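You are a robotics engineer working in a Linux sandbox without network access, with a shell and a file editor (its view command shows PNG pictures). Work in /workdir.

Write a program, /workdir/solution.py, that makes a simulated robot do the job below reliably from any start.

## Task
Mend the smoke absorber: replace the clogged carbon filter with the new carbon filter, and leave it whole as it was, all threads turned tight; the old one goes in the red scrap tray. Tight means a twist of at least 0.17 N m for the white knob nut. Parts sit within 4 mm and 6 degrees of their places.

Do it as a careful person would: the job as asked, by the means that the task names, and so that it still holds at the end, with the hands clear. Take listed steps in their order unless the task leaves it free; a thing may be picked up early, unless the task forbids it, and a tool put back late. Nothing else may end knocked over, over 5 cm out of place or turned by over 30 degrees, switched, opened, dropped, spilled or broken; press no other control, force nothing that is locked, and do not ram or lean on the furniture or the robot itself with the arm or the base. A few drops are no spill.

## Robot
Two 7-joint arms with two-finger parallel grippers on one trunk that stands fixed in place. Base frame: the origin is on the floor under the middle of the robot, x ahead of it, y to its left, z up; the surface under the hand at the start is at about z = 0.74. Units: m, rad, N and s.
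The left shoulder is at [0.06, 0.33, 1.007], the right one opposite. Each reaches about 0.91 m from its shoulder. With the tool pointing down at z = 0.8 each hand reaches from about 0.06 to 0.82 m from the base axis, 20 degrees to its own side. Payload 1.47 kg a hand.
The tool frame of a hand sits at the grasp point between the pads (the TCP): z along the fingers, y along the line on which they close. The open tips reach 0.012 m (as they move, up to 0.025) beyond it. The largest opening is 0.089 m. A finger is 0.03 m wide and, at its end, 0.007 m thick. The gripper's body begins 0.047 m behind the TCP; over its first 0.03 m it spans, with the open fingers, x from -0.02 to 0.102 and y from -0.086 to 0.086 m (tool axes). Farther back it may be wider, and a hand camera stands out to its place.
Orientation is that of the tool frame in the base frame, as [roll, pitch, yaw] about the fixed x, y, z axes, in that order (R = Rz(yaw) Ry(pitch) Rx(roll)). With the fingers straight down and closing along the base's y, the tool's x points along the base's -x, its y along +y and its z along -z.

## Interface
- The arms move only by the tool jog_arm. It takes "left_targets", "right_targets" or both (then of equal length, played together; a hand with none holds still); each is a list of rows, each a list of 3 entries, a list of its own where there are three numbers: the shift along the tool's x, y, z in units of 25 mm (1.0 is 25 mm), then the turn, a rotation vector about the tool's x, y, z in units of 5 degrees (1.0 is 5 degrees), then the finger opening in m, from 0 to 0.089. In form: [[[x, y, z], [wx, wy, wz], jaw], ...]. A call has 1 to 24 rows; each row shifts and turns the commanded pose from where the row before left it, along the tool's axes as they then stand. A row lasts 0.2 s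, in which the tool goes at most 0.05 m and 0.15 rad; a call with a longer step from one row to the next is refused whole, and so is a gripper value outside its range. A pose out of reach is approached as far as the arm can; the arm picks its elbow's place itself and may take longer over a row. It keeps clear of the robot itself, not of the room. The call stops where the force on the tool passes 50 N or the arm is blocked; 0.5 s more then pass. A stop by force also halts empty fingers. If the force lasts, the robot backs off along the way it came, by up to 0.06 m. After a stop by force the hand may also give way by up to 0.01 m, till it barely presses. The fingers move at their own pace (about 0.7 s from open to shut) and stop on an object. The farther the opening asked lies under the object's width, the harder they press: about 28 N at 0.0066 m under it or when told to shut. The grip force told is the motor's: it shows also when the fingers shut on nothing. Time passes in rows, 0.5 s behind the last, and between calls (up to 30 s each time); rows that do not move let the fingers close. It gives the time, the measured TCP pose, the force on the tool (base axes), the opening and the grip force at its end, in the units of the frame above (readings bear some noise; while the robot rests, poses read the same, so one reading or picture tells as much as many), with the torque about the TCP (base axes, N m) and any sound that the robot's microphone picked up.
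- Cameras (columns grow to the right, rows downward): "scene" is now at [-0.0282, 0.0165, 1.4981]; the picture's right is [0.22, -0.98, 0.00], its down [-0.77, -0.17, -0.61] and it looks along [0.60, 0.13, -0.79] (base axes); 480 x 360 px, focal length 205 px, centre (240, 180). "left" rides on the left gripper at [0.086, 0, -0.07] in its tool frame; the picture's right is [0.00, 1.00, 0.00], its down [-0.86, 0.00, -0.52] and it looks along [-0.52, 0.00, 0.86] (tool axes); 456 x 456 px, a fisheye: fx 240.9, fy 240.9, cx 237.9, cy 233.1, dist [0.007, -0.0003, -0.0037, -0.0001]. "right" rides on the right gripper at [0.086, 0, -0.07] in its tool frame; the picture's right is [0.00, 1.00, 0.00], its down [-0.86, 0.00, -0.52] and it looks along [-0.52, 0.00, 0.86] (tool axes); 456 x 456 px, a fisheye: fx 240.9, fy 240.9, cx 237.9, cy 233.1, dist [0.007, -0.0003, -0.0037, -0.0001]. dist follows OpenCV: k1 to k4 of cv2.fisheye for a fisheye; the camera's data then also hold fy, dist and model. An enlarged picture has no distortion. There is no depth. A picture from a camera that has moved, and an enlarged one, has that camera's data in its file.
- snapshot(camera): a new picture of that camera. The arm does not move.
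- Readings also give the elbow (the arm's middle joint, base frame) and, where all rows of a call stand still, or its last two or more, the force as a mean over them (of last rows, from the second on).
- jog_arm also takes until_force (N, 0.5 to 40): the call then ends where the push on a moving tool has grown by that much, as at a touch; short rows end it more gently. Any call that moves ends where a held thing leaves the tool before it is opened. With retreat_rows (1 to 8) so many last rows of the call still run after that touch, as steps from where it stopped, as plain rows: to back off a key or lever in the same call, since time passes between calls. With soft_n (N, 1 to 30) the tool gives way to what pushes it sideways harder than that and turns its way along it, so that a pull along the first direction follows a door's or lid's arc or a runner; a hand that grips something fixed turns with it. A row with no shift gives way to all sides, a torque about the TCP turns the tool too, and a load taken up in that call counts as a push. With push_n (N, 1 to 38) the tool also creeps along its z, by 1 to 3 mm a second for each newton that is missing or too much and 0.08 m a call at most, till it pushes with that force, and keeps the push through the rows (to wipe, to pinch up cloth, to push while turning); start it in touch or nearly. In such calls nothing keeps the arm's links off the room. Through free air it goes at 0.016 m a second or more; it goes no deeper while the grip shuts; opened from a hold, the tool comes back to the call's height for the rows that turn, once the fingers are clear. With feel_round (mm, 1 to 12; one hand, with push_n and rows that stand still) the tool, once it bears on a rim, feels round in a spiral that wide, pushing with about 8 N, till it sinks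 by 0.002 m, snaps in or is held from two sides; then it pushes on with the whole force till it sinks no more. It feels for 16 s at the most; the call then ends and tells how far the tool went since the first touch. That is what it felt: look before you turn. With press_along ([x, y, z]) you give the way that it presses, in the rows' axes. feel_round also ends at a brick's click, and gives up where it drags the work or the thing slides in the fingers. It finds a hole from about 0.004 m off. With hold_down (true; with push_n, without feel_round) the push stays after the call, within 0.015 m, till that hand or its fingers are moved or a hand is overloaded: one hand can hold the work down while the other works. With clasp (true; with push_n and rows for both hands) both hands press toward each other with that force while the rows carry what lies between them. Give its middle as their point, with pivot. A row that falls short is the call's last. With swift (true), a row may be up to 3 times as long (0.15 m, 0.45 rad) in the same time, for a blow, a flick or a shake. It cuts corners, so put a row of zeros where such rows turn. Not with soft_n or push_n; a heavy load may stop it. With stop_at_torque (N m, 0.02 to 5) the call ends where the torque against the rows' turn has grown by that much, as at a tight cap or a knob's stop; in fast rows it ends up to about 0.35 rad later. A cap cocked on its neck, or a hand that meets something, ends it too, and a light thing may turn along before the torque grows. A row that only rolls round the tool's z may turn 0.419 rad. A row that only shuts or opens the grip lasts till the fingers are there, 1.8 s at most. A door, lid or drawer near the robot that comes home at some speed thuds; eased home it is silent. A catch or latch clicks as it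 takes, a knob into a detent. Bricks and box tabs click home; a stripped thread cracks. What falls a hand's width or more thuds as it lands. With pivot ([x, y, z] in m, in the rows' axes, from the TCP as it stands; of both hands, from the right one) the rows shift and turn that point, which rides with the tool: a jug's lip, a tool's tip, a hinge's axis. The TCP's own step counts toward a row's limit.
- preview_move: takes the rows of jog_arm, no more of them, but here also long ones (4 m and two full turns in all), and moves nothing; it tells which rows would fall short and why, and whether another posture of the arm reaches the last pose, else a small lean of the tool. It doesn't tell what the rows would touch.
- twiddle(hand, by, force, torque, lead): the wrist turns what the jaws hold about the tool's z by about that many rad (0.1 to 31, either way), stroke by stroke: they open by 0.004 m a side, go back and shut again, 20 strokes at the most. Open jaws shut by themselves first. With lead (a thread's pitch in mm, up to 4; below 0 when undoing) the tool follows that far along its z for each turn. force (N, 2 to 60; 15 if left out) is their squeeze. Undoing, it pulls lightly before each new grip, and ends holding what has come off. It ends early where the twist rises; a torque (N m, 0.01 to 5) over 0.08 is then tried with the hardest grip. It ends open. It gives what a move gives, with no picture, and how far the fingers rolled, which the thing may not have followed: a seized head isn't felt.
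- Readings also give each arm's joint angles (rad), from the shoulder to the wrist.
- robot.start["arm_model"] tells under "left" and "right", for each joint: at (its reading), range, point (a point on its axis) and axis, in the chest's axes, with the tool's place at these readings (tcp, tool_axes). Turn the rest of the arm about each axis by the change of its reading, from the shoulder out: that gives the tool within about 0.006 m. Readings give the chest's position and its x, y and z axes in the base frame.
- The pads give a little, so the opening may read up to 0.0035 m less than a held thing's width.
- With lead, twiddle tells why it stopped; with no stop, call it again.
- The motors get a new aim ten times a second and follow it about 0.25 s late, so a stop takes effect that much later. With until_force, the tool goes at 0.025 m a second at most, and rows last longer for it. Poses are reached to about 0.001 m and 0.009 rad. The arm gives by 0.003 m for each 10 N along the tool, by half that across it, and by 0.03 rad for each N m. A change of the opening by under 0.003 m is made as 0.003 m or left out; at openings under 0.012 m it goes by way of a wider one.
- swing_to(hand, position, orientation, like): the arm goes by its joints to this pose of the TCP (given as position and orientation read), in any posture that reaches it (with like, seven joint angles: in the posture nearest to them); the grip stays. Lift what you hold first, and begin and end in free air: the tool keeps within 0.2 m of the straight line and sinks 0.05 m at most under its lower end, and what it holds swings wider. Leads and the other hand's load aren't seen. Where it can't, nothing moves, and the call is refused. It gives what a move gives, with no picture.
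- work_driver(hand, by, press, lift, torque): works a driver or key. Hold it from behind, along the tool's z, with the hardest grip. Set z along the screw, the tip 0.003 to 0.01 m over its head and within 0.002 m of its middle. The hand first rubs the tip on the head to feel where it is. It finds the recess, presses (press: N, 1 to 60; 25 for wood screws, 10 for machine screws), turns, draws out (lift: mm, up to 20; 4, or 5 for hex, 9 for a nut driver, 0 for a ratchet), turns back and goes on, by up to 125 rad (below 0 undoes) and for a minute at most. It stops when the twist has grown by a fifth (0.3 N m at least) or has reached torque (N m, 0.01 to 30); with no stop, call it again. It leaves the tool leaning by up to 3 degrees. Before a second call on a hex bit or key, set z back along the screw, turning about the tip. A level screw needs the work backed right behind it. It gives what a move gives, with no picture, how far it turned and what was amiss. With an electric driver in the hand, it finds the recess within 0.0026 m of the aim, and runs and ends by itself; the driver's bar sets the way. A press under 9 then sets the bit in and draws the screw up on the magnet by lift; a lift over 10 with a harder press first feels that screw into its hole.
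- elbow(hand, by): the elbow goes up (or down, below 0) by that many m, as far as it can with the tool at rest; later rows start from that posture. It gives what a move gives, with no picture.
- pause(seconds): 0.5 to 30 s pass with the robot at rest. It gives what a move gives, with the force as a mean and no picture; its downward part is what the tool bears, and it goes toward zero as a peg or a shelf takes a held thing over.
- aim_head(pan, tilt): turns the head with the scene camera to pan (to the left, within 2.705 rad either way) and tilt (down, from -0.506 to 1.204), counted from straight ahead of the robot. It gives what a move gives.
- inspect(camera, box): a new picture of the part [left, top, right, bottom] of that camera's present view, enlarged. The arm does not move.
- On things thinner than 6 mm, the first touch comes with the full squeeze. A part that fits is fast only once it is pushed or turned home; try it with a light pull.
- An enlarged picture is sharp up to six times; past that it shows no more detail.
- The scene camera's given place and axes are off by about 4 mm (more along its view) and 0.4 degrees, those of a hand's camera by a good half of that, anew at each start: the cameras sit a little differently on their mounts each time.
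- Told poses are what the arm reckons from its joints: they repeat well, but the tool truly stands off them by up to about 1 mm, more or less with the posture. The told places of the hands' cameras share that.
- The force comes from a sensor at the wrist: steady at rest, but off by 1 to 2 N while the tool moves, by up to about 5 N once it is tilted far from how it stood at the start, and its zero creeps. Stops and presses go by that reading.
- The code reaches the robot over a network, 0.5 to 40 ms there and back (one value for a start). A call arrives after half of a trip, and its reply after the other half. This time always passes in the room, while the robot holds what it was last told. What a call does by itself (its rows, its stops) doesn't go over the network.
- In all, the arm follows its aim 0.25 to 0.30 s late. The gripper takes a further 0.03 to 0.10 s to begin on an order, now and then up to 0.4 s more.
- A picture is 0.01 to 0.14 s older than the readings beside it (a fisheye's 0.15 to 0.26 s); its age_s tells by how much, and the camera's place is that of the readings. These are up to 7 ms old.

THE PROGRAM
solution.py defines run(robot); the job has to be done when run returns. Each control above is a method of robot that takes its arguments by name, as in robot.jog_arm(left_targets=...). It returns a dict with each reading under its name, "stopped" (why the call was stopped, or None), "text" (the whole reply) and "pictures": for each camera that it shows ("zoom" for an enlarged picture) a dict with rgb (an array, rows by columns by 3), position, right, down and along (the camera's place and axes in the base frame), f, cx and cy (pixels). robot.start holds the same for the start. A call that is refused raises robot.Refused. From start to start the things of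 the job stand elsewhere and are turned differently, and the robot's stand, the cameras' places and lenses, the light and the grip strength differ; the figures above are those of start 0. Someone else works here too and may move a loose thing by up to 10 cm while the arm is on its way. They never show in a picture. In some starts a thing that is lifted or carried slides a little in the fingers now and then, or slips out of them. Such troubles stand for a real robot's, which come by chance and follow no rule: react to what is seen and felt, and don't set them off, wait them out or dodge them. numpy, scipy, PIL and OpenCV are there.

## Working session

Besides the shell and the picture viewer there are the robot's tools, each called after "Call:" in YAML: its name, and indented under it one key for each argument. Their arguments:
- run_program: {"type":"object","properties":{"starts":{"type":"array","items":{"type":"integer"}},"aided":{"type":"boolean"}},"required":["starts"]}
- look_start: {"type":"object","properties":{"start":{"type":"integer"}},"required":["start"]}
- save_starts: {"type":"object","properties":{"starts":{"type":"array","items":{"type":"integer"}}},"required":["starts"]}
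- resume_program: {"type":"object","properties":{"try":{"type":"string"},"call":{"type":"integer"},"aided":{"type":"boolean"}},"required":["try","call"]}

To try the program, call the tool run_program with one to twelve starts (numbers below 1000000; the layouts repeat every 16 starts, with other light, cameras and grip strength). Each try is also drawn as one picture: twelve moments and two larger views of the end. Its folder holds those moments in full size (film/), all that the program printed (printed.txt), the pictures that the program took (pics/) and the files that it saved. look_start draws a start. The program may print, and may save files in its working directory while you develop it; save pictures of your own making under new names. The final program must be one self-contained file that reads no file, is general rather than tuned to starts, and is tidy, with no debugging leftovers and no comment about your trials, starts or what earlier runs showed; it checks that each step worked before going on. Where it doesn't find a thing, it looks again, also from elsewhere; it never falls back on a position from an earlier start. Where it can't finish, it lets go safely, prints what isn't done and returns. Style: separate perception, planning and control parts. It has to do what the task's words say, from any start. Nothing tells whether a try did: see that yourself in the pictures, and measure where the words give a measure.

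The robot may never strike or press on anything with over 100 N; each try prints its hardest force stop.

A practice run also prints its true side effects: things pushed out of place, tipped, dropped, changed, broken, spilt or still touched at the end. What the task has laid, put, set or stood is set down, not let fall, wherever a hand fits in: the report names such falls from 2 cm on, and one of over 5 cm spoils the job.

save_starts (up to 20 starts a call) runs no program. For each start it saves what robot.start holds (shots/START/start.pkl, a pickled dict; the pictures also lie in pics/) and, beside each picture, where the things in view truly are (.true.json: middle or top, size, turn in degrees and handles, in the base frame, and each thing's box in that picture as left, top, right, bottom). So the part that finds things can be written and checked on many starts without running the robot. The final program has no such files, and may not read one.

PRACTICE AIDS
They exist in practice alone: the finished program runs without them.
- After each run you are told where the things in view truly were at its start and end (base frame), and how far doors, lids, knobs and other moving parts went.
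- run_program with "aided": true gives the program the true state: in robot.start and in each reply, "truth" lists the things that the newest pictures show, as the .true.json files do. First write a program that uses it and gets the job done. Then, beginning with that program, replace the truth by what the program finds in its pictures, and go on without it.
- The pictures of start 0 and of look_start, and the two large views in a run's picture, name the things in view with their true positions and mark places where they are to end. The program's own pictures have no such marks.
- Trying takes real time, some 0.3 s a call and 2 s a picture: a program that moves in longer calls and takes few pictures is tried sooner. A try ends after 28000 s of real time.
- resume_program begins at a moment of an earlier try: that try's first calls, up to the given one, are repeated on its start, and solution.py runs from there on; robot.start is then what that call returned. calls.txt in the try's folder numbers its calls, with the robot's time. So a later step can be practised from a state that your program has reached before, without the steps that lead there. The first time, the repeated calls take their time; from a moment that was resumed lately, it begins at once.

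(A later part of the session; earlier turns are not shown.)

```bash
cd /workdir && cat src/a_things.py src/b_perception.py | head -c 29000
```

```text
"""Mends the smoke absorber: swaps its clogged carbon filter for the new one.

Parts: the things of the job, perception, planning, control, and the job itself.
Poses are 4 x 4 matrices in the base frame; units are m, rad, N and s.
"""
from contextlib import suppress
from dataclasses import dataclass
from functools import partial
from itertools import product

import cv2
import numpy as np
from scipy.spatial import ConvexHull
from scipy.spatial.transform import Rotation

# ======================================================================================
# Geometry and the things of the job
# ======================================================================================

BENCH = 0.74         # height of the bench top
BODY_TOP = 0.070     # heights over the absorber's foot
FILTER_SEAT = 0.038
NUT_SEAT = 0.0745
STUD_TOP = 0.085
STUD_X = 0.075       # the studs stand this far either side of the absorber's middle
TRAY_FLOOR = 0.004
NUT_RADIUS = 0.0125  # a nut is a ribbed knob on a narrower hub
NUT_HUB, HUB_HEIGHT = 0.0070, 0.005
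NUT_BORE = 0.0033
NUT_TRAVEL = 0.007   # from the seat up to the studs' plain ends
PITCH = 0.001        # of the studs' thread


def frame(position=(0.0, 0.0, 0.0), yaw=0.0):
    """Upright pose; arrays of positions and yaws give an array of poses."""
    position, yaw = np.asarray(position, float), np.asarray(yaw, float)
    pose = np.tile(np.eye(4), np.broadcast_shapes(position.shape[:-1], yaw.shape) + (1, 1))
    pose[..., 0, 0] = pose[..., 1, 1] = np.cos(yaw)
    pose[..., 1, 0], pose[..., 0, 1] = np.sin(yaw), -np.sin(yaw)
    pose[..., :3, 3] = position
    return pose


def offset(shift=(0.0, 0.0, 0.0), turn=(0.0, 0.0, 0.0)):
    """Pose from a shift and a rotation vector."""
    pose = frame(shift)
    pose[:3, :3] = Rotation.from_rotvec(turn).as_matrix()
    return pose


def raised(pose, height):
    return frame((0.0, 0.0, height)) @ pose


def place(pose, points):
    """Points given in a pose's frame, in the frame around it."""
    return np.asarray(points) @ np.swapaxes(pose[..., :3, :3], -1, -2) + pose[..., None, :3, 3]


def lowest(pose, points):
    return place(pose, points)[..., 2].min(-1)


def yaw_of(pose):
    return np.arctan2(pose[..., 1, 0], pose[..., 0, 0])


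def tilt_of(pose):
    return np.arccos(np.clip(pose[2, 2], -1.0, 1.0))


def turn_of(pose):
    return Rotation.from_matrix(pose[:3, :3]).as_rotvec()


def wrap(angle, period=2 * np.pi):
    return (angle + period / 2) % period - period / 2


def apart(a, b):
    """Distance of two poses, seen from above."""
    return np.linalg.norm(a[..., :2, 3] - b[..., :2, 3], axis=-1)


def circle(radius, height, count):
    angles = np.arange(count) * 2 * np.pi / count
    return np.column_stack([radius * np.cos(angles), radius * np.sin(angles), np.full(count, height)])


class Solid:
    """A convex body with the colour class that it shows (None: any)."""

    def __init__(self, corners, colour=None):
        self.corners = np.asarray(corners, float)
        self.planes = np.unique(ConvexHull(self.corners).equations.round(6), axis=0)
        self.colour = colour

    def distance(self, points):
        return (points @ self.planes[:, :3].T + self.planes[:, 3]).max(-1)


def box(length, width, bottom, top, colour=None):
    return Solid(list(product((-length / 2, length / 2), (-width / 2, width / 2), (bottom, top))), colour)


@dataclass(eq=False)
class Shape:
    """A thing's model: origin in the middle of its foot, x along its handle."""
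    layers: list             # solids as they cover one another in a picture
    outline: Solid           # the solid whose edges are measured
    symmetry: float          # turning by this angle leaves the outline as it was
    height: float            # with handles, studs and nuts
    shoulder: float = 0.0    # the fingertips stop just over this height
    grip: float = 0.0        # width between the fingers

    @property
    def top(self):
        return self.outline.corners[:, 2].max()

    @property
    def radius(self):
        return np.linalg.norm(self.outline.corners[:, :2], axis=1).max()


def _shapes():
    body = box(0.174, 0.142, 0.0, BODY_TOP, "blue")
    plate = box(0.174, 0.142, 0.0, NUT_SEAT - BODY_TOP, "grey")
    fresh, filter_frame, clogged = (box(0.119, 0.119, 0.0, 0.012, colour) for colour in ("dark", "grey", "tan"))
    tray = box(0.163, 0.163, 0.0, 0.028, "red")
    crown = [circle(NUT_RADIUS, z, 16) for z in (0.015, 0.014)]
    nut = Solid(np.vstack([crown[0], circle(NUT_RADIUS, HUB_HEIGHT, 16), circle(NUT_HUB, 0.0, 16)]), "white")
    pin = Solid(np.vstack([circle(radius, z, 24) for radius, z in ((0.003, 0), (0.003, 0.009), (0.0021, 0.0105))]))
    closed = [body, box(0.174, 0.142, BODY_TOP, NUT_SEAT, "grey"), box(0.126, 0.122, 0.074, NUT_SEAT)]
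    return (Shape(closed, box(0.174, 0.142, 0.0, NUT_SEAT, "casing"), np.pi, 0.094, NUT_SEAT, 0.010),
            Shape([body, box(0.128, 0.128, 0.069, BODY_TOP)], body, np.pi, STUD_TOP),
            Shape([plate, box(0.126, 0.122, 0.004, 0.0045)], plate, np.pi, 0.024, 0.0045, 0.010),
            Shape([fresh], filter_frame, np.pi / 2, 0.029, 0.012, 0.010),
            Shape([clogged], clogged, np.pi / 2, 0.029, 0.012, 0.010),
            Shape([tray, box(0.110, 0.110, 0.027, 0.028)], tray, np.pi / 2, 0.034),
            Shape([Solid(nut.corners), Solid(np.vstack(crown), "white")], nut, 0.0, 0.015, 0.0, 0.0245),
            Shape([pin], pin, 0.0, STUD_TOP - NUT_SEAT))


CLOSED_ABSORBER, OPEN_ABSORBER, GRILLE, FILTER, CLOGGED_FILTER, TRAY, NUT, STUD = _shapes()


class Thing:
    """A thing with its pose, which follows that of its holder."""

    def __init__(self, name, shape, pose, holder=None):
        self.name, self.shape = name, shape
        self.holder = holder   # what it sits in or on, if not the bench
        self.pose = pose
        self.lost = False      # it has to be looked for
        self.fallen = False    # it may lie any way up, and on anything

    @property
    def middle(self):
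        return (self.pose @ frame((0, 0, self.shape.top / 2)))[:3, 3]

    @property
    def pose(self):
        return self.holder.pose @ self._seat if self.holder else self._seat

    @pose.setter
    def pose(self, pose):
        self._seat = np.linalg.inv(self.holder.pose) @ pose if self.holder else pose


class Kit:
    """The things of the job."""

    def __init__(self):
        self.absorber = Thing("smoke absorber", CLOSED_ABSORBER, frame())
        self.tray = Thing("scrap tray", TRAY, frame())
        self.new_filter = Thing("new filter", FILTER, frame())
        self.old_filter = Thing("clogged filter", CLOGGED_FILTER, frame((0, 0, FILTER_SEAT)), self.absorber)
        self.grille = Thing("grille", GRILLE, frame((0, 0, BODY_TOP)), self.absorber)
        self.nuts = [Thing(name, NUT, frame((x, 0, NUT_SEAT)), self.absorber)
                     for name, x in (("first nut", -STUD_X), ("second nut", STUD_X))]
        self.things = [self.absorber, self.tray, self.new_filter, self.old_filter, self.grille, *self.nuts]

    @property
    def loose(self):
        return [thing for thing in self.things if thing.holder is None]

    def stud(self, nut, rise=0.0):
        """The pose of a nut on its stud, this far over its seat."""
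        return self.absorber.pose @ frame((STUD_X if self.nuts.index(nut) else -STUD_X, 0, NUT_SEAT + rise))

    def put(self, thing, pose, holder=None, fallen=False):
        thing.holder, thing.fallen = holder, fallen
        thing.pose = pose
        self.absorber.shape = CLOSED_ABSORBER if self.grille.holder else OPEN_ABSORBER


# ======================================================================================
# Perception
# ======================================================================================

MAT_TINT = np.array([-0.27, -0.16])   # log(red / green), log(blue / green) of the mat against grey

LANDINGS = BENCH + np.linspace(0.0, NUT_SEAT, 5)   # heights at which a fallen thing is looked for

MAP_CENTRE, MAP_CELLS, MAP_STEP = np.array([0.65, 0.0]), 120, 0.005

# How far a fitted pose may leave its guess: shifts and turns along the thing's own axes.
RESTING = np.array([0.02, 0.02, 0.0007, 0.001, 0.001, 0.2])
ANYHOW = np.array([0.02, 0.02, 0.02, 0.3, 0.3, 0.3])
MOUNT_ERROR = np.array([0.0025, 0.0025, 0.003, 0.004, 0.004, 0.004])


def ramp(value, low, high):
    return np.clip((value - low) / (high - low), 0.0, 1.0)


def colour_classes(rgb):
    """Each pixel's share in the colour classes, with the green mat as the white balance."""
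    level = np.log(cv2.GaussianBlur(rgb, (0, 0), 1.2) + 8)
    red, blue, light = level[..., 0] - level[..., 1], level[..., 2] - level[..., 1], level.mean(-1)
    mat = (abs(red + blue - MAT_TINT.sum()) < 0.16) & (abs(red - blue) < 0.35)   # in warm or cold light
    usual = [np.median(c[mat]) for c in (red, blue, light)] if mat.mean() > 0.05 else (-0.23, -0.20, 0.0)
    red, blue = red - float(usual[0] - MAT_TINT[0]), blue - float(usual[1] - MAT_TINT[1])
    light = light - float(max(usual[2], np.percentile(light, 98) - 0.7))
    glare = ramp(np.exp(level.min(-1)), 180, 215)   # overexposed white has lost the light's tint
    classes = {"green": ramp(-red, 0.07, 0.17) * ramp(-blue, -0.02, 0.06),
               "blue": ramp(blue, 0.10, 0.22) * (1 - glare),
               "red": ramp(red, 0.25, 0.4) * ramp(blue, -0.45, -0.3)}
    plain = (1 - np.maximum(classes["green"], classes["blue"])) * ramp(-red, -0.35, -0.2)
    classes["white"] = plain * ramp(light, 0.15, 0.35)
    classes["grey"] = plain - classes["white"]
    classes["casing"] = classes["grey"] + classes["blue"]
    classes["tan"] = plain * ramp(-blue, 0.06, 0.14)
    classes["dark"] = classes["grey"] * (1 - classes["tan"])
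    classes["light"] = light
    return classes


class View:
    """An enlarged picture with its camera; mount corrects the camera's told place."""

    def __init__(self, picture, mount=None):
        axes = np.column_stack([picture[key] for key in ("right", "down", "along")])
        self.camera = offset(picture["position"], Rotation.from_matrix(axes).as_rotvec())
        self.is_calibrated = mount is not None
        if self.is_calibrated:
            self.camera = self.camera @ mount
        self.focal = picture["f"]
        self.middle = np.array([picture["cx"], picture["cy"]]) - 0.5
        self.rgb = picture["rgb"].astype(np.float32)
        self.classes = colour_classes(self.rgb)
        self.seen = np.ones(self.rgb.shape[:2], np.float32)

    @property
    def eye(self):
        return self.camera[:3, 3]

    def project(self, points):
        local = (points - self.eye) @ self.camera[:3, :3]
        return self.middle + self.focal * local[..., :2] / np.maximum(local[..., 2:], 1e-3)

    def scale(self, points):
        """Pixels to the metre at these points."""
        return self.focal / ((points - self.eye) @ self.camera[:3, 2])

    def cast(self, points, height):
        """Where the lines of sight through the points meet a level plane."""
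        rays = points - self.eye
        return self.eye + rays * (height - self.eye[2]) / rays[..., 2:]

    def hide(self, corners):
        """Leaves out the part of the picture that a convex body covers."""
        pixels = np.clip(self.project(corners), -1e4, 1e4)
        cv2.fillConvexPoly(self.seen, cv2.convexHull(pixels.round().astype(np.int32)), 0.0)

    @staticmethod
    def sample(image, pixels):
        return cv2.remap(image, pixels.astype(np.float32), None, cv2.INTER_LINEAR, borderValue=0)

    def from_above(self, centre, height, cells, step):
        """The pixels of a square grid of points in a level plane; rows go along y."""
        axis = np.arange(-cells, cells + 1) * step
        x, y = np.meshgrid(centre[0] + axis, centre[1] + axis)
        return self.project(np.dstack([x, y, np.full_like(x, height)]))


def paint(grid, points, origin, step, value):
    """Fills the convex hull of the points in a grid whose first cell lies at origin."""
    corners = ((points[:, :2] - origin) / step * 16).round().astype(np.int32)
    cv2.fillConvexPoly(grid, cv2.convexHull(corners), value, shift=4)


def templates(view, shape, pose, cells, step):
    """Weights for each colour class, and for a band around the thing, as seen in the plane of its top."""
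    labels = np.zeros((2 * cells + 1, 2 * cells + 1), np.uint8)
    for number, solid in enumerate(shape.layers, 1):
        flat = view.cast(place(pose, solid.corners), pose[2, 3] + shape.top)
        paint(labels, flat, pose[:2, 3] - cells * step, step, number)
    outside = cv2.distanceTransform((labels == 0).astype(np.uint8), cv2.DIST_L2, 3) * step
    band = (outside > 0) & (outside <= max(min(0.015, shape.radius / 2), 1.5 * step))
    parts = {solid.colour: labels == number for number, solid in enumerate(shape.layers, 1) if solid.colour}
    area = sum(part.sum() for part in parts.values())
    return {colour: np.float32(part / area) for colour, part in parts.items()}, np.float32(band / band.sum())


def match(view, shape, guess, radius, step, turns):
    """Scores from -1 to 1 for upright poses on a grid around the guess: [turn, row, column]."""
    centre, top = guess[:3, 3], guess[2, 3] + shape.top
    walls = np.linalg.norm(view.cast(centre, top)[:2] - centre[:2])
    cells = int((shape.radius + walls + 0.016) / step) + 2
    pixels = view.from_above(centre, top, cells + int(radius / step), step)
    seen = view.sample(view.seen, pixels)
    colours = {solid.colour for solid in (*shape.layers, shape.outline) if solid.colour}
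    shares = {colour: view.sample(view.classes[colour], pixels) for colour in colours}
    if shape is NUT:   # what is white over a wide stretch is floor or paper
        wide = np.ones((int(0.03 / step),) * 2)
        shares["white"] = cv2.morphologyEx(np.maximum(shares["white"], 1 - seen), cv2.MORPH_TOPHAT, wide)
    clear = 0.4 * view.sample(view.classes["green"], pixels) + 0.6 * (1 - 2 * shares[shape.outline.colour])

    def mean(*pairs):
        total = sum(cv2.matchTemplate(image * seen, weight, cv2.TM_CCORR) for image, weight in pairs)
        return total / np.maximum(cv2.matchTemplate(seen, sum(weight for _, weight in pairs), cv2.TM_CCORR), 0.25)

    scores = []
    for turn in turns:
        parts, band = templates(view, shape, frame(centre, yaw_of(guess) + turn), cells, step)
        scores.append(mean(*((shares[colour], part) for colour, part in parts.items())) + (mean((clear, band)) - 1) / 2)
    return np.array(scores)


def search(views, shape, guess, radius, tries=1, may_lie=None):
    """The upright poses within radius of the guess that suit the pictures best, as (score, pose).

    The thing may be hidden in all but two of the views; may_lie tells at which points it can be at all.
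    """
    def scores_for(*arguments):
        return np.sort([match(view, shape, *arguments) for view in views], axis=0)[-2:].mean(0)

    def best(scores, around, step, turns):
        turn, row, column = np.unravel_index(scores.argmax(), scores.shape)
        shift = (np.array([column, row]) - scores.shape[1] // 2) * step
        return scores.max(), frame(around[:3, 3] + [*shift, 0.0], yaw_of(around) + turns[turn])

    step = shape.radius / 18 if shape.symmetry else shape.radius / 5
    turns = np.arange(-shape.symmetry / 2, shape.symmetry / 2, np.radians(7.5)) if shape.symmetry else [0.0]
    small_turns = np.radians(np.arange(-8, 9, 2)) if shape.symmetry else [0.0]
    scores = scores_for(guess, radius, step, turns)
    rows, columns = np.indices(scores.shape[1:]) - len(scores[0]) // 2
    if may_lie:
        scores[:, ~may_lie(guess[:3, 3] + step * np.dstack([columns, rows, 0 * rows]))] = -1
    found = []
    for _ in range(tries):
        _, pose = best(scores, guess, step, turns)
        for fine in (step, step / 3):
            score, pose = best(scores_for(pose, 6 * fine, fine, small_turns), pose, fine, small_turns)
        found.append((score, pose))
        peak = scores.max(0).argmax()
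        scores[:, np.hypot(rows - rows.flat[peak], columns - columns.flat[peak]) * step < shape.radius + 0.02] = -1
    return sorted(found, key=lambda hit: -hit[0])


def nut_rims(eye):
    """Points on those rims of a nut that show from eye, and the way along them; all in the nut's frame."""
    rims = ((NUT_RADIUS, NUT.top, 32), (NUT_BORE, NUT.top, 16), (NUT_RADIUS + 0.0003, HUB_HEIGHT, 32),
            (NUT_HUB, 0.0, 20), (NUT_BORE, 0.0, 16))
    points = np.vstack([circle(*rim) for rim in rims])
    rays = points + np.geomspace(0.002, 0.016, 7)[:, None, None] * eye / np.linalg.norm(eye)
    radii, heights = np.linalg.norm(rays[..., :2], axis=-1), rays[..., 2]
    within = (radii < np.where(heights < HUB_HEIGHT, NUT_HUB, NUT_RADIUS)) & (heights > 0) & (heights < NUT.top)
    points = points[~within.any(0)]
    return points, np.cross((0, 0, 1), points)


def outline_points(view, shape, pose, with_top=False):
    """Points on a thing's outline in its own frame, and the outward normals there in the picture."""
    if shape is NUT:
        points, along = nut_rims((view.eye - pose[:3, 3]) @ pose[:3, :3])
    else:
        corners = shape.outline.corners
        order = cv2.convexHull(view.project(place(pose, corners)).astype(np.float32), clockwise=True,
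                               returnPoints=False)[:, 0]
        edges = set(zip(order, np.roll(order, -1)))
        if with_top:
            edges |= {(a, b) for a, b in ((1, 3), (3, 7), (7, 5), (5, 1)) if (b, a) not in edges}
        points, along = [], []
        for start, end in corners[np.array(sorted(edges))]:
            length = np.linalg.norm(end - start)
            spacing, ends = (0.0007, 0.0003) if shape is STUD else (0.005, 0.009)
            for part in np.arange(ends, length - 0.9 * ends, spacing) / length:
                points.append(start + part * (end - start))
                along.append(end - start)
        points, along = np.array(points), np.array(along)
    way = view.project(place(pose, points + 1e-3 * along)) - view.project(place(pose, points))
    way /= np.linalg.norm(way, axis=1, keepdims=True) + 1e-12
    return points, np.column_stack([-way[:, 1], way[:, 0]])


def find_edges(view, shape, pose, reach):
    """Looks across the outline, up to reach either way, for the step from the thing to what is behind.

    Gives the points in view, the normals, the pixels found, and which of them are clear steps.
    """
    points, normals = outline_points(view, shape, pose)
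    world = place(pose, points)
    pixels, scale = view.project(world), view.scale(world)
    flank = 5
    span = int(np.clip(reach * np.median(scale), 2, 80)) + flank
    across = np.arange(-span, span + 1)
    lines = pixels[:, None] + across[:, None] * normals[:, None]
    tangents = np.column_stack([normals[:, 1], -normals[:, 0]])[:, None]

    def profile(image):
        return np.mean([view.sample(image, lines + side * tangents) for side in (-3, -1.5, 0, 1.5, 3)], 0)

    def drop(colour):
        sums = np.cumsum(profile(view.classes[colour]), 1)
        return (2 * sums[:, flank:-flank] - sums[:, :-2 * flank] - sums[:, 2 * flank:]) / flank

    visible = profile(view.seen)[:, span - flank:span + flank + 1].min(1) > 0.99
    if shape in (NUT, STUD):
        step = abs(drop("light")) if shape is NUT else drop("light")
    else:
        step = drop(shape.outline.colour) + 0.6 * np.maximum(-drop("light"), 0)
    step[profile(view.seen)[:, flank:-flank] < 0.99] = 0
    rows = np.arange(len(points))
    rough = (step * (1 - 0.3 * (across[flank:-flank] / span) ** 2)).argmax(1)
    clear = step[rows, rough] > (0.12 if shape in (NUT, STUD) else 0.4)
    contrast = np.linalg.norm(np.diff(profile(view.rgb), axis=1), axis=2) ** 2
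    near = (rough + flank)[:, None] + np.arange(-3, 4)
    weights = contrast[rows[:, None], near] + 1e-6
    found = pixels + ((weights * (across[near] + 0.5)).sum(1) / weights.sum(1))[:, None] * normals
    return points[visible], normals[visible], found[visible], clear[visible]


@dataclass
class Fit:
    pose: np.ndarray
    mount: np.ndarray = None   # further correction of the camera's place
    support: float = 0.0       # share of the visible outline that lies on edges, in the two best pictures
    count: int = 0             # of such points

    @property
    def is_good(self):
        return self.support > 0.5 and self.count >= 10


def fit_outline(views, shape, guess, freedom, reach):
    """Moves a thing's model, and the camera's mount if that is unknown, until the outline lies on the edges seen."""
    spread = np.concatenate([freedom, MOUNT_ERROR * (not views[0].is_calibrated)])
    cameras = [view.camera for view in views]
    foot = shape.top * {NUT: -1.0, STUD: 0.2}.get(shape, 0.999)
    change = np.zeros(12)

    def unpack(values):
        values = values * spread
        mount = offset(values[6:9], values[9:])
        for view, camera in zip(views, cameras):
            view.camera = camera @ mount
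        return guess @ offset(values[:3], values[3:6]), mount

    def misses(values):
        pose, _ = unpack(values)
        for view, (points, normals, pixels, _) in zip(views, edges):
            world = place(pose, points)
            yield ((view.project(world) - pixels) * normals).sum(1) / view.scale(world)

    for width in np.geomspace(reach, 0.001, 3 + int(reach > 0.005) * 3):
        edges = [find_edges(view, shape, unpack(change)[0], width) for view in views]
        # the edges at a thing's foot are blurred by its shadow
        trust = np.concatenate([clear * np.where(points[:, 2] > foot, 1.0, 0.02) for points, _, _, clear in edges])
        for tolerance in (width / 2, width / 4, width / 6):
            miss, *varied = (np.concatenate(list(misses(change + step))) for step in 1e-3 * np.eye(13, 12, -1))
            slopes = (np.array(varied) - miss).T / 1e-3
            weights = trust / (1 + (miss / tolerance) ** 2) / (0.0006 + width / 2) ** 2
            change = change - np.linalg.solve(slopes.T * weights @ slopes + np.eye(12),
                                              slopes.T @ (weights * miss) + change)
    pose, mount = unpack(change)
    close = np.maximum(0.0005 + shape.radius / 200, 1.0 / views[0].scale(pose[:3, 3]))
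    hits = [(clear & (abs(miss) < close))[points[:, 2] > foot]
            for miss, (points, _, _, clear) in zip(misses(change), edges)]
    hits = np.concatenate(sorted(hits, key=np.sum)[-2:])
    for view, camera in zip(views, cameras):
        view.camera = camera
    return Fit(pose, mount, hits.sum() / max(hits.size, 1), hits.sum())


def along_tab(view, pose):
    """A filter's pose, turned so that x lies along its tab."""
    def evidence(candidate):
        total = 0.0
        for side, height in product((-0.005, 0.005), (FILTER.top, FILTER.height)):
            x, y = np.meshgrid(np.linspace(-0.016, 0.016, 17), side + np.linspace(-0.0025, 0.0025, 7))
            strip = view.sample(view.classes["light"],
                                view.project(place(candidate, np.dstack([x, y, np.full_like(x, height)]))))
            total += abs(np.percentile(strip[2:] - strip[:-2], (30, 70), axis=1)).min(0).max()
        return total

    return max((pose, pose @ frame(yaw=np.pi / 2)), key=evidence)


def oriented(view, shape, pose):
    return along_tab(view, pose) if shape in (FILTER, CLOGGED_FILTER) else pose


def upright_fit(view, shape, guess, reach):
    freedom = RESTING * (1, 1, 1, 1, 1, shape.symmetry > 0)
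    fit = fit_outline([view], shape, guess, freedom, reach)
    fit.pose = frame((*fit.pose[:2, 3], guess[2, 3]), yaw_of(fit.pose))
    return fit


def find_on_bench(view, shape):
    """The pose of a thing in a picture of the whole bench, or None."""
    def is_on_bench(points):
        return view.sample(bench_in(view), view.project(points)) > 0.5

    score, pose = search([view], shape, frame((*MAP_CENTRE, BENCH)), 0.45, 3, is_on_bench)[0]
    if score < 0.58:
        return None
    return along_tab(view, upright_fit(view, shape, pose, 0.004).pose) if shape is FILTER else pose


def find_upright(view, shape, guess, radius):
    """The pose of a thing that stands at the guess's height and within radius of it, or None."""
    for score, pose in search([view], shape, guess, radius, 3):
        fit = upright_fit(view, shape, pose, 0.002 if shape is NUT else 0.004)
        if fit.is_good and score + fit.support > 1.1:
            return oriented(view, shape, fit.pose)
    return None


def sightings(views, shape, centre, radius, heights, may_lie):
    """The likeliest places of a thing within radius of centre, with its foot at any of these heights."""
    hits = [hit for height in heights for hit in search(views, shape, frame((*centre[:2], height)), radius, 3, may_lie)]
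    poses = []
    for score, pose in sorted(hits, key=lambda hit: -hit[0]):
        if score > 0.2 and may_lie(pose[:3, 3]) and all(apart(pose, other) > shape.radius for other in poses):
            poses.append(pose)
    return poses


def attitudes(shape):
    """Turns, about its middle, from which to fit a thing that may lie any way up."""
    tilts = {0.0: 1, 0.8: 8, 1.57: 12, 2.3: 8, np.pi: 1} if shape is NUT else {0.0: 1, 0.3: 8}
    middle = frame((0, 0, shape.top / 2))
    return [middle @ offset(turn=turn) @ np.linalg.inv(middle)
            for tilt, count in tilts.items() for turn in circle(tilt, 0.0, count)]


def find_fallen(views, shape, middle, may_lie):
    """The pose of a thing that lies anyhow with its middle about there, or None."""
    heights = np.unique(np.maximum(middle[2] - shape.top / 2 + np.linspace(-0.016, 0.016, 9), BENCH - 0.004))
    for guess in sightings(views, shape, middle, shape.radius, heights, may_lie)[:1]:
        guesses, fits = guess @ np.array(attitudes(shape)), []
        for reach in (0.003 + shape.radius / 10, 0.001 + shape.radius / 20):
            fits += [fit_outline(views, shape, guess, ANYHOW, reach) for guess in guesses]
            fits.sort(key=lambda fit: -fit.support * fit.count)
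            guesses = [fit.pose for fit in fits[:3]]
        if fits[0].is_good and may_lie(fits[0].pose[:3, 3]):
            return oriented(views[-1], shape, fits[0].pose)
    return None


def find_held(view, shape, guess):
    """The pose of a thing in the fingers, where it may have slid and tipped from the guess."""
    points, normals = outline_points(view, shape, guess, with_top=True)
    flank = 0.0005 * view.scale(guess[:3, 3]) + 0.5
    image = cv2.GaussianBlur(np.log(view.rgb + 8), (0, 0), flank / 2)
    pivot = frame((0, 0, (shape.shoulder + shape.height) / 2))
    best = np.zeros(4)   # shifts along x, y and z, and the turn about y
    for span, counts in (((0.012, 0.0, 0.012, 0.16), (33, 1, 33, 9)), ((0.001, 0.001, 0.001, 0.02), (7, 7, 7, 5))):
        slides = best + np.array(list(product(*map(np.linspace, np.negative(span), span, counts))))
        poses = frame(slides[:, :3])
        poses[:, :3, :3] = Rotation.from_rotvec(np.outer(slides[:, 3], (0, 1, 0))).as_matrix()
        poses = guess @ pivot @ poses @ np.linalg.inv(pivot)
        pixels = view.project(place(poses, points))
        steps = view.sample(image, pixels + flank * normals) - view.sample(image, pixels - flank * normals)
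        seen = view.sample(view.seen, pixels)
        contrast = (np.tanh(np.linalg.norm(steps, axis=2) / 0.4) * seen).sum(1) / (seen.sum(1) + 1)
        index = (contrast - 12 * np.linalg.norm(slides * (1, 1, 1, 0.05), axis=1)).argmax()
        best = slides[index]
    return poses[index]


def bench_in(view):
    """The part of a picture that the bench top takes: the hull of its green mat."""
    mat = cv2.morphologyEx((view.classes["green"] > 0.6).astype(np.uint8), cv2.MORPH_OPEN, np.ones((5, 5)))
    _, labels, stats, _ = cv2.connectedComponentsWithStats(mat)
    areas = stats[1:, cv2.CC_STAT_AREA]
    bench = np.zeros(mat.shape, np.float32)
    if areas.size:
        large = np.isin(labels, 1 + np.flatnonzero(areas > 0.05 * areas.max()))
        cv2.fillConvexPoly(bench, cv2.convexHull(cv2.findNonZero(large.astype(np.uint8))), 1.0)
    return bench


def bench_map(view, things):
    """Grids over the bench: where a thing may be laid, and where other things stand."""
    pixels = view.from_above(MAP_CENTRE, BENCH, MAP_CELLS, MAP_STEP)
    bench = view.sample(bench_in(view), pixels) > 0.5
    known = np.zeros(bench.shape, np.uint8)
    for thing in things:
        cover = np.vstack([thing.shape.outline.corners, circle(thing.shape.radius * 0.75, thing.shape.height, 8)])
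        paint(known, view.cast(place(thing.pose, cover), BENCH), MAP_CENTRE - MAP_CELLS * MAP_STEP, MAP_STEP, 1)
    known = cv2.dilate(known, np.ones((3, 3))) > 0
    strange = bench & ~known & (view.sample(view.classes["green"], pixels) < 0.4)
    strange = cv2.morphologyEx(strange.astype(np.uint8), cv2.MORPH_OPEN, np.ones((5, 5)))
    clutter = np.zeros_like(strange)
    for contour in cv2.findContours(strange, cv2.RETR_EXTERNAL, cv2.CHAIN_APPROX_SIM
```

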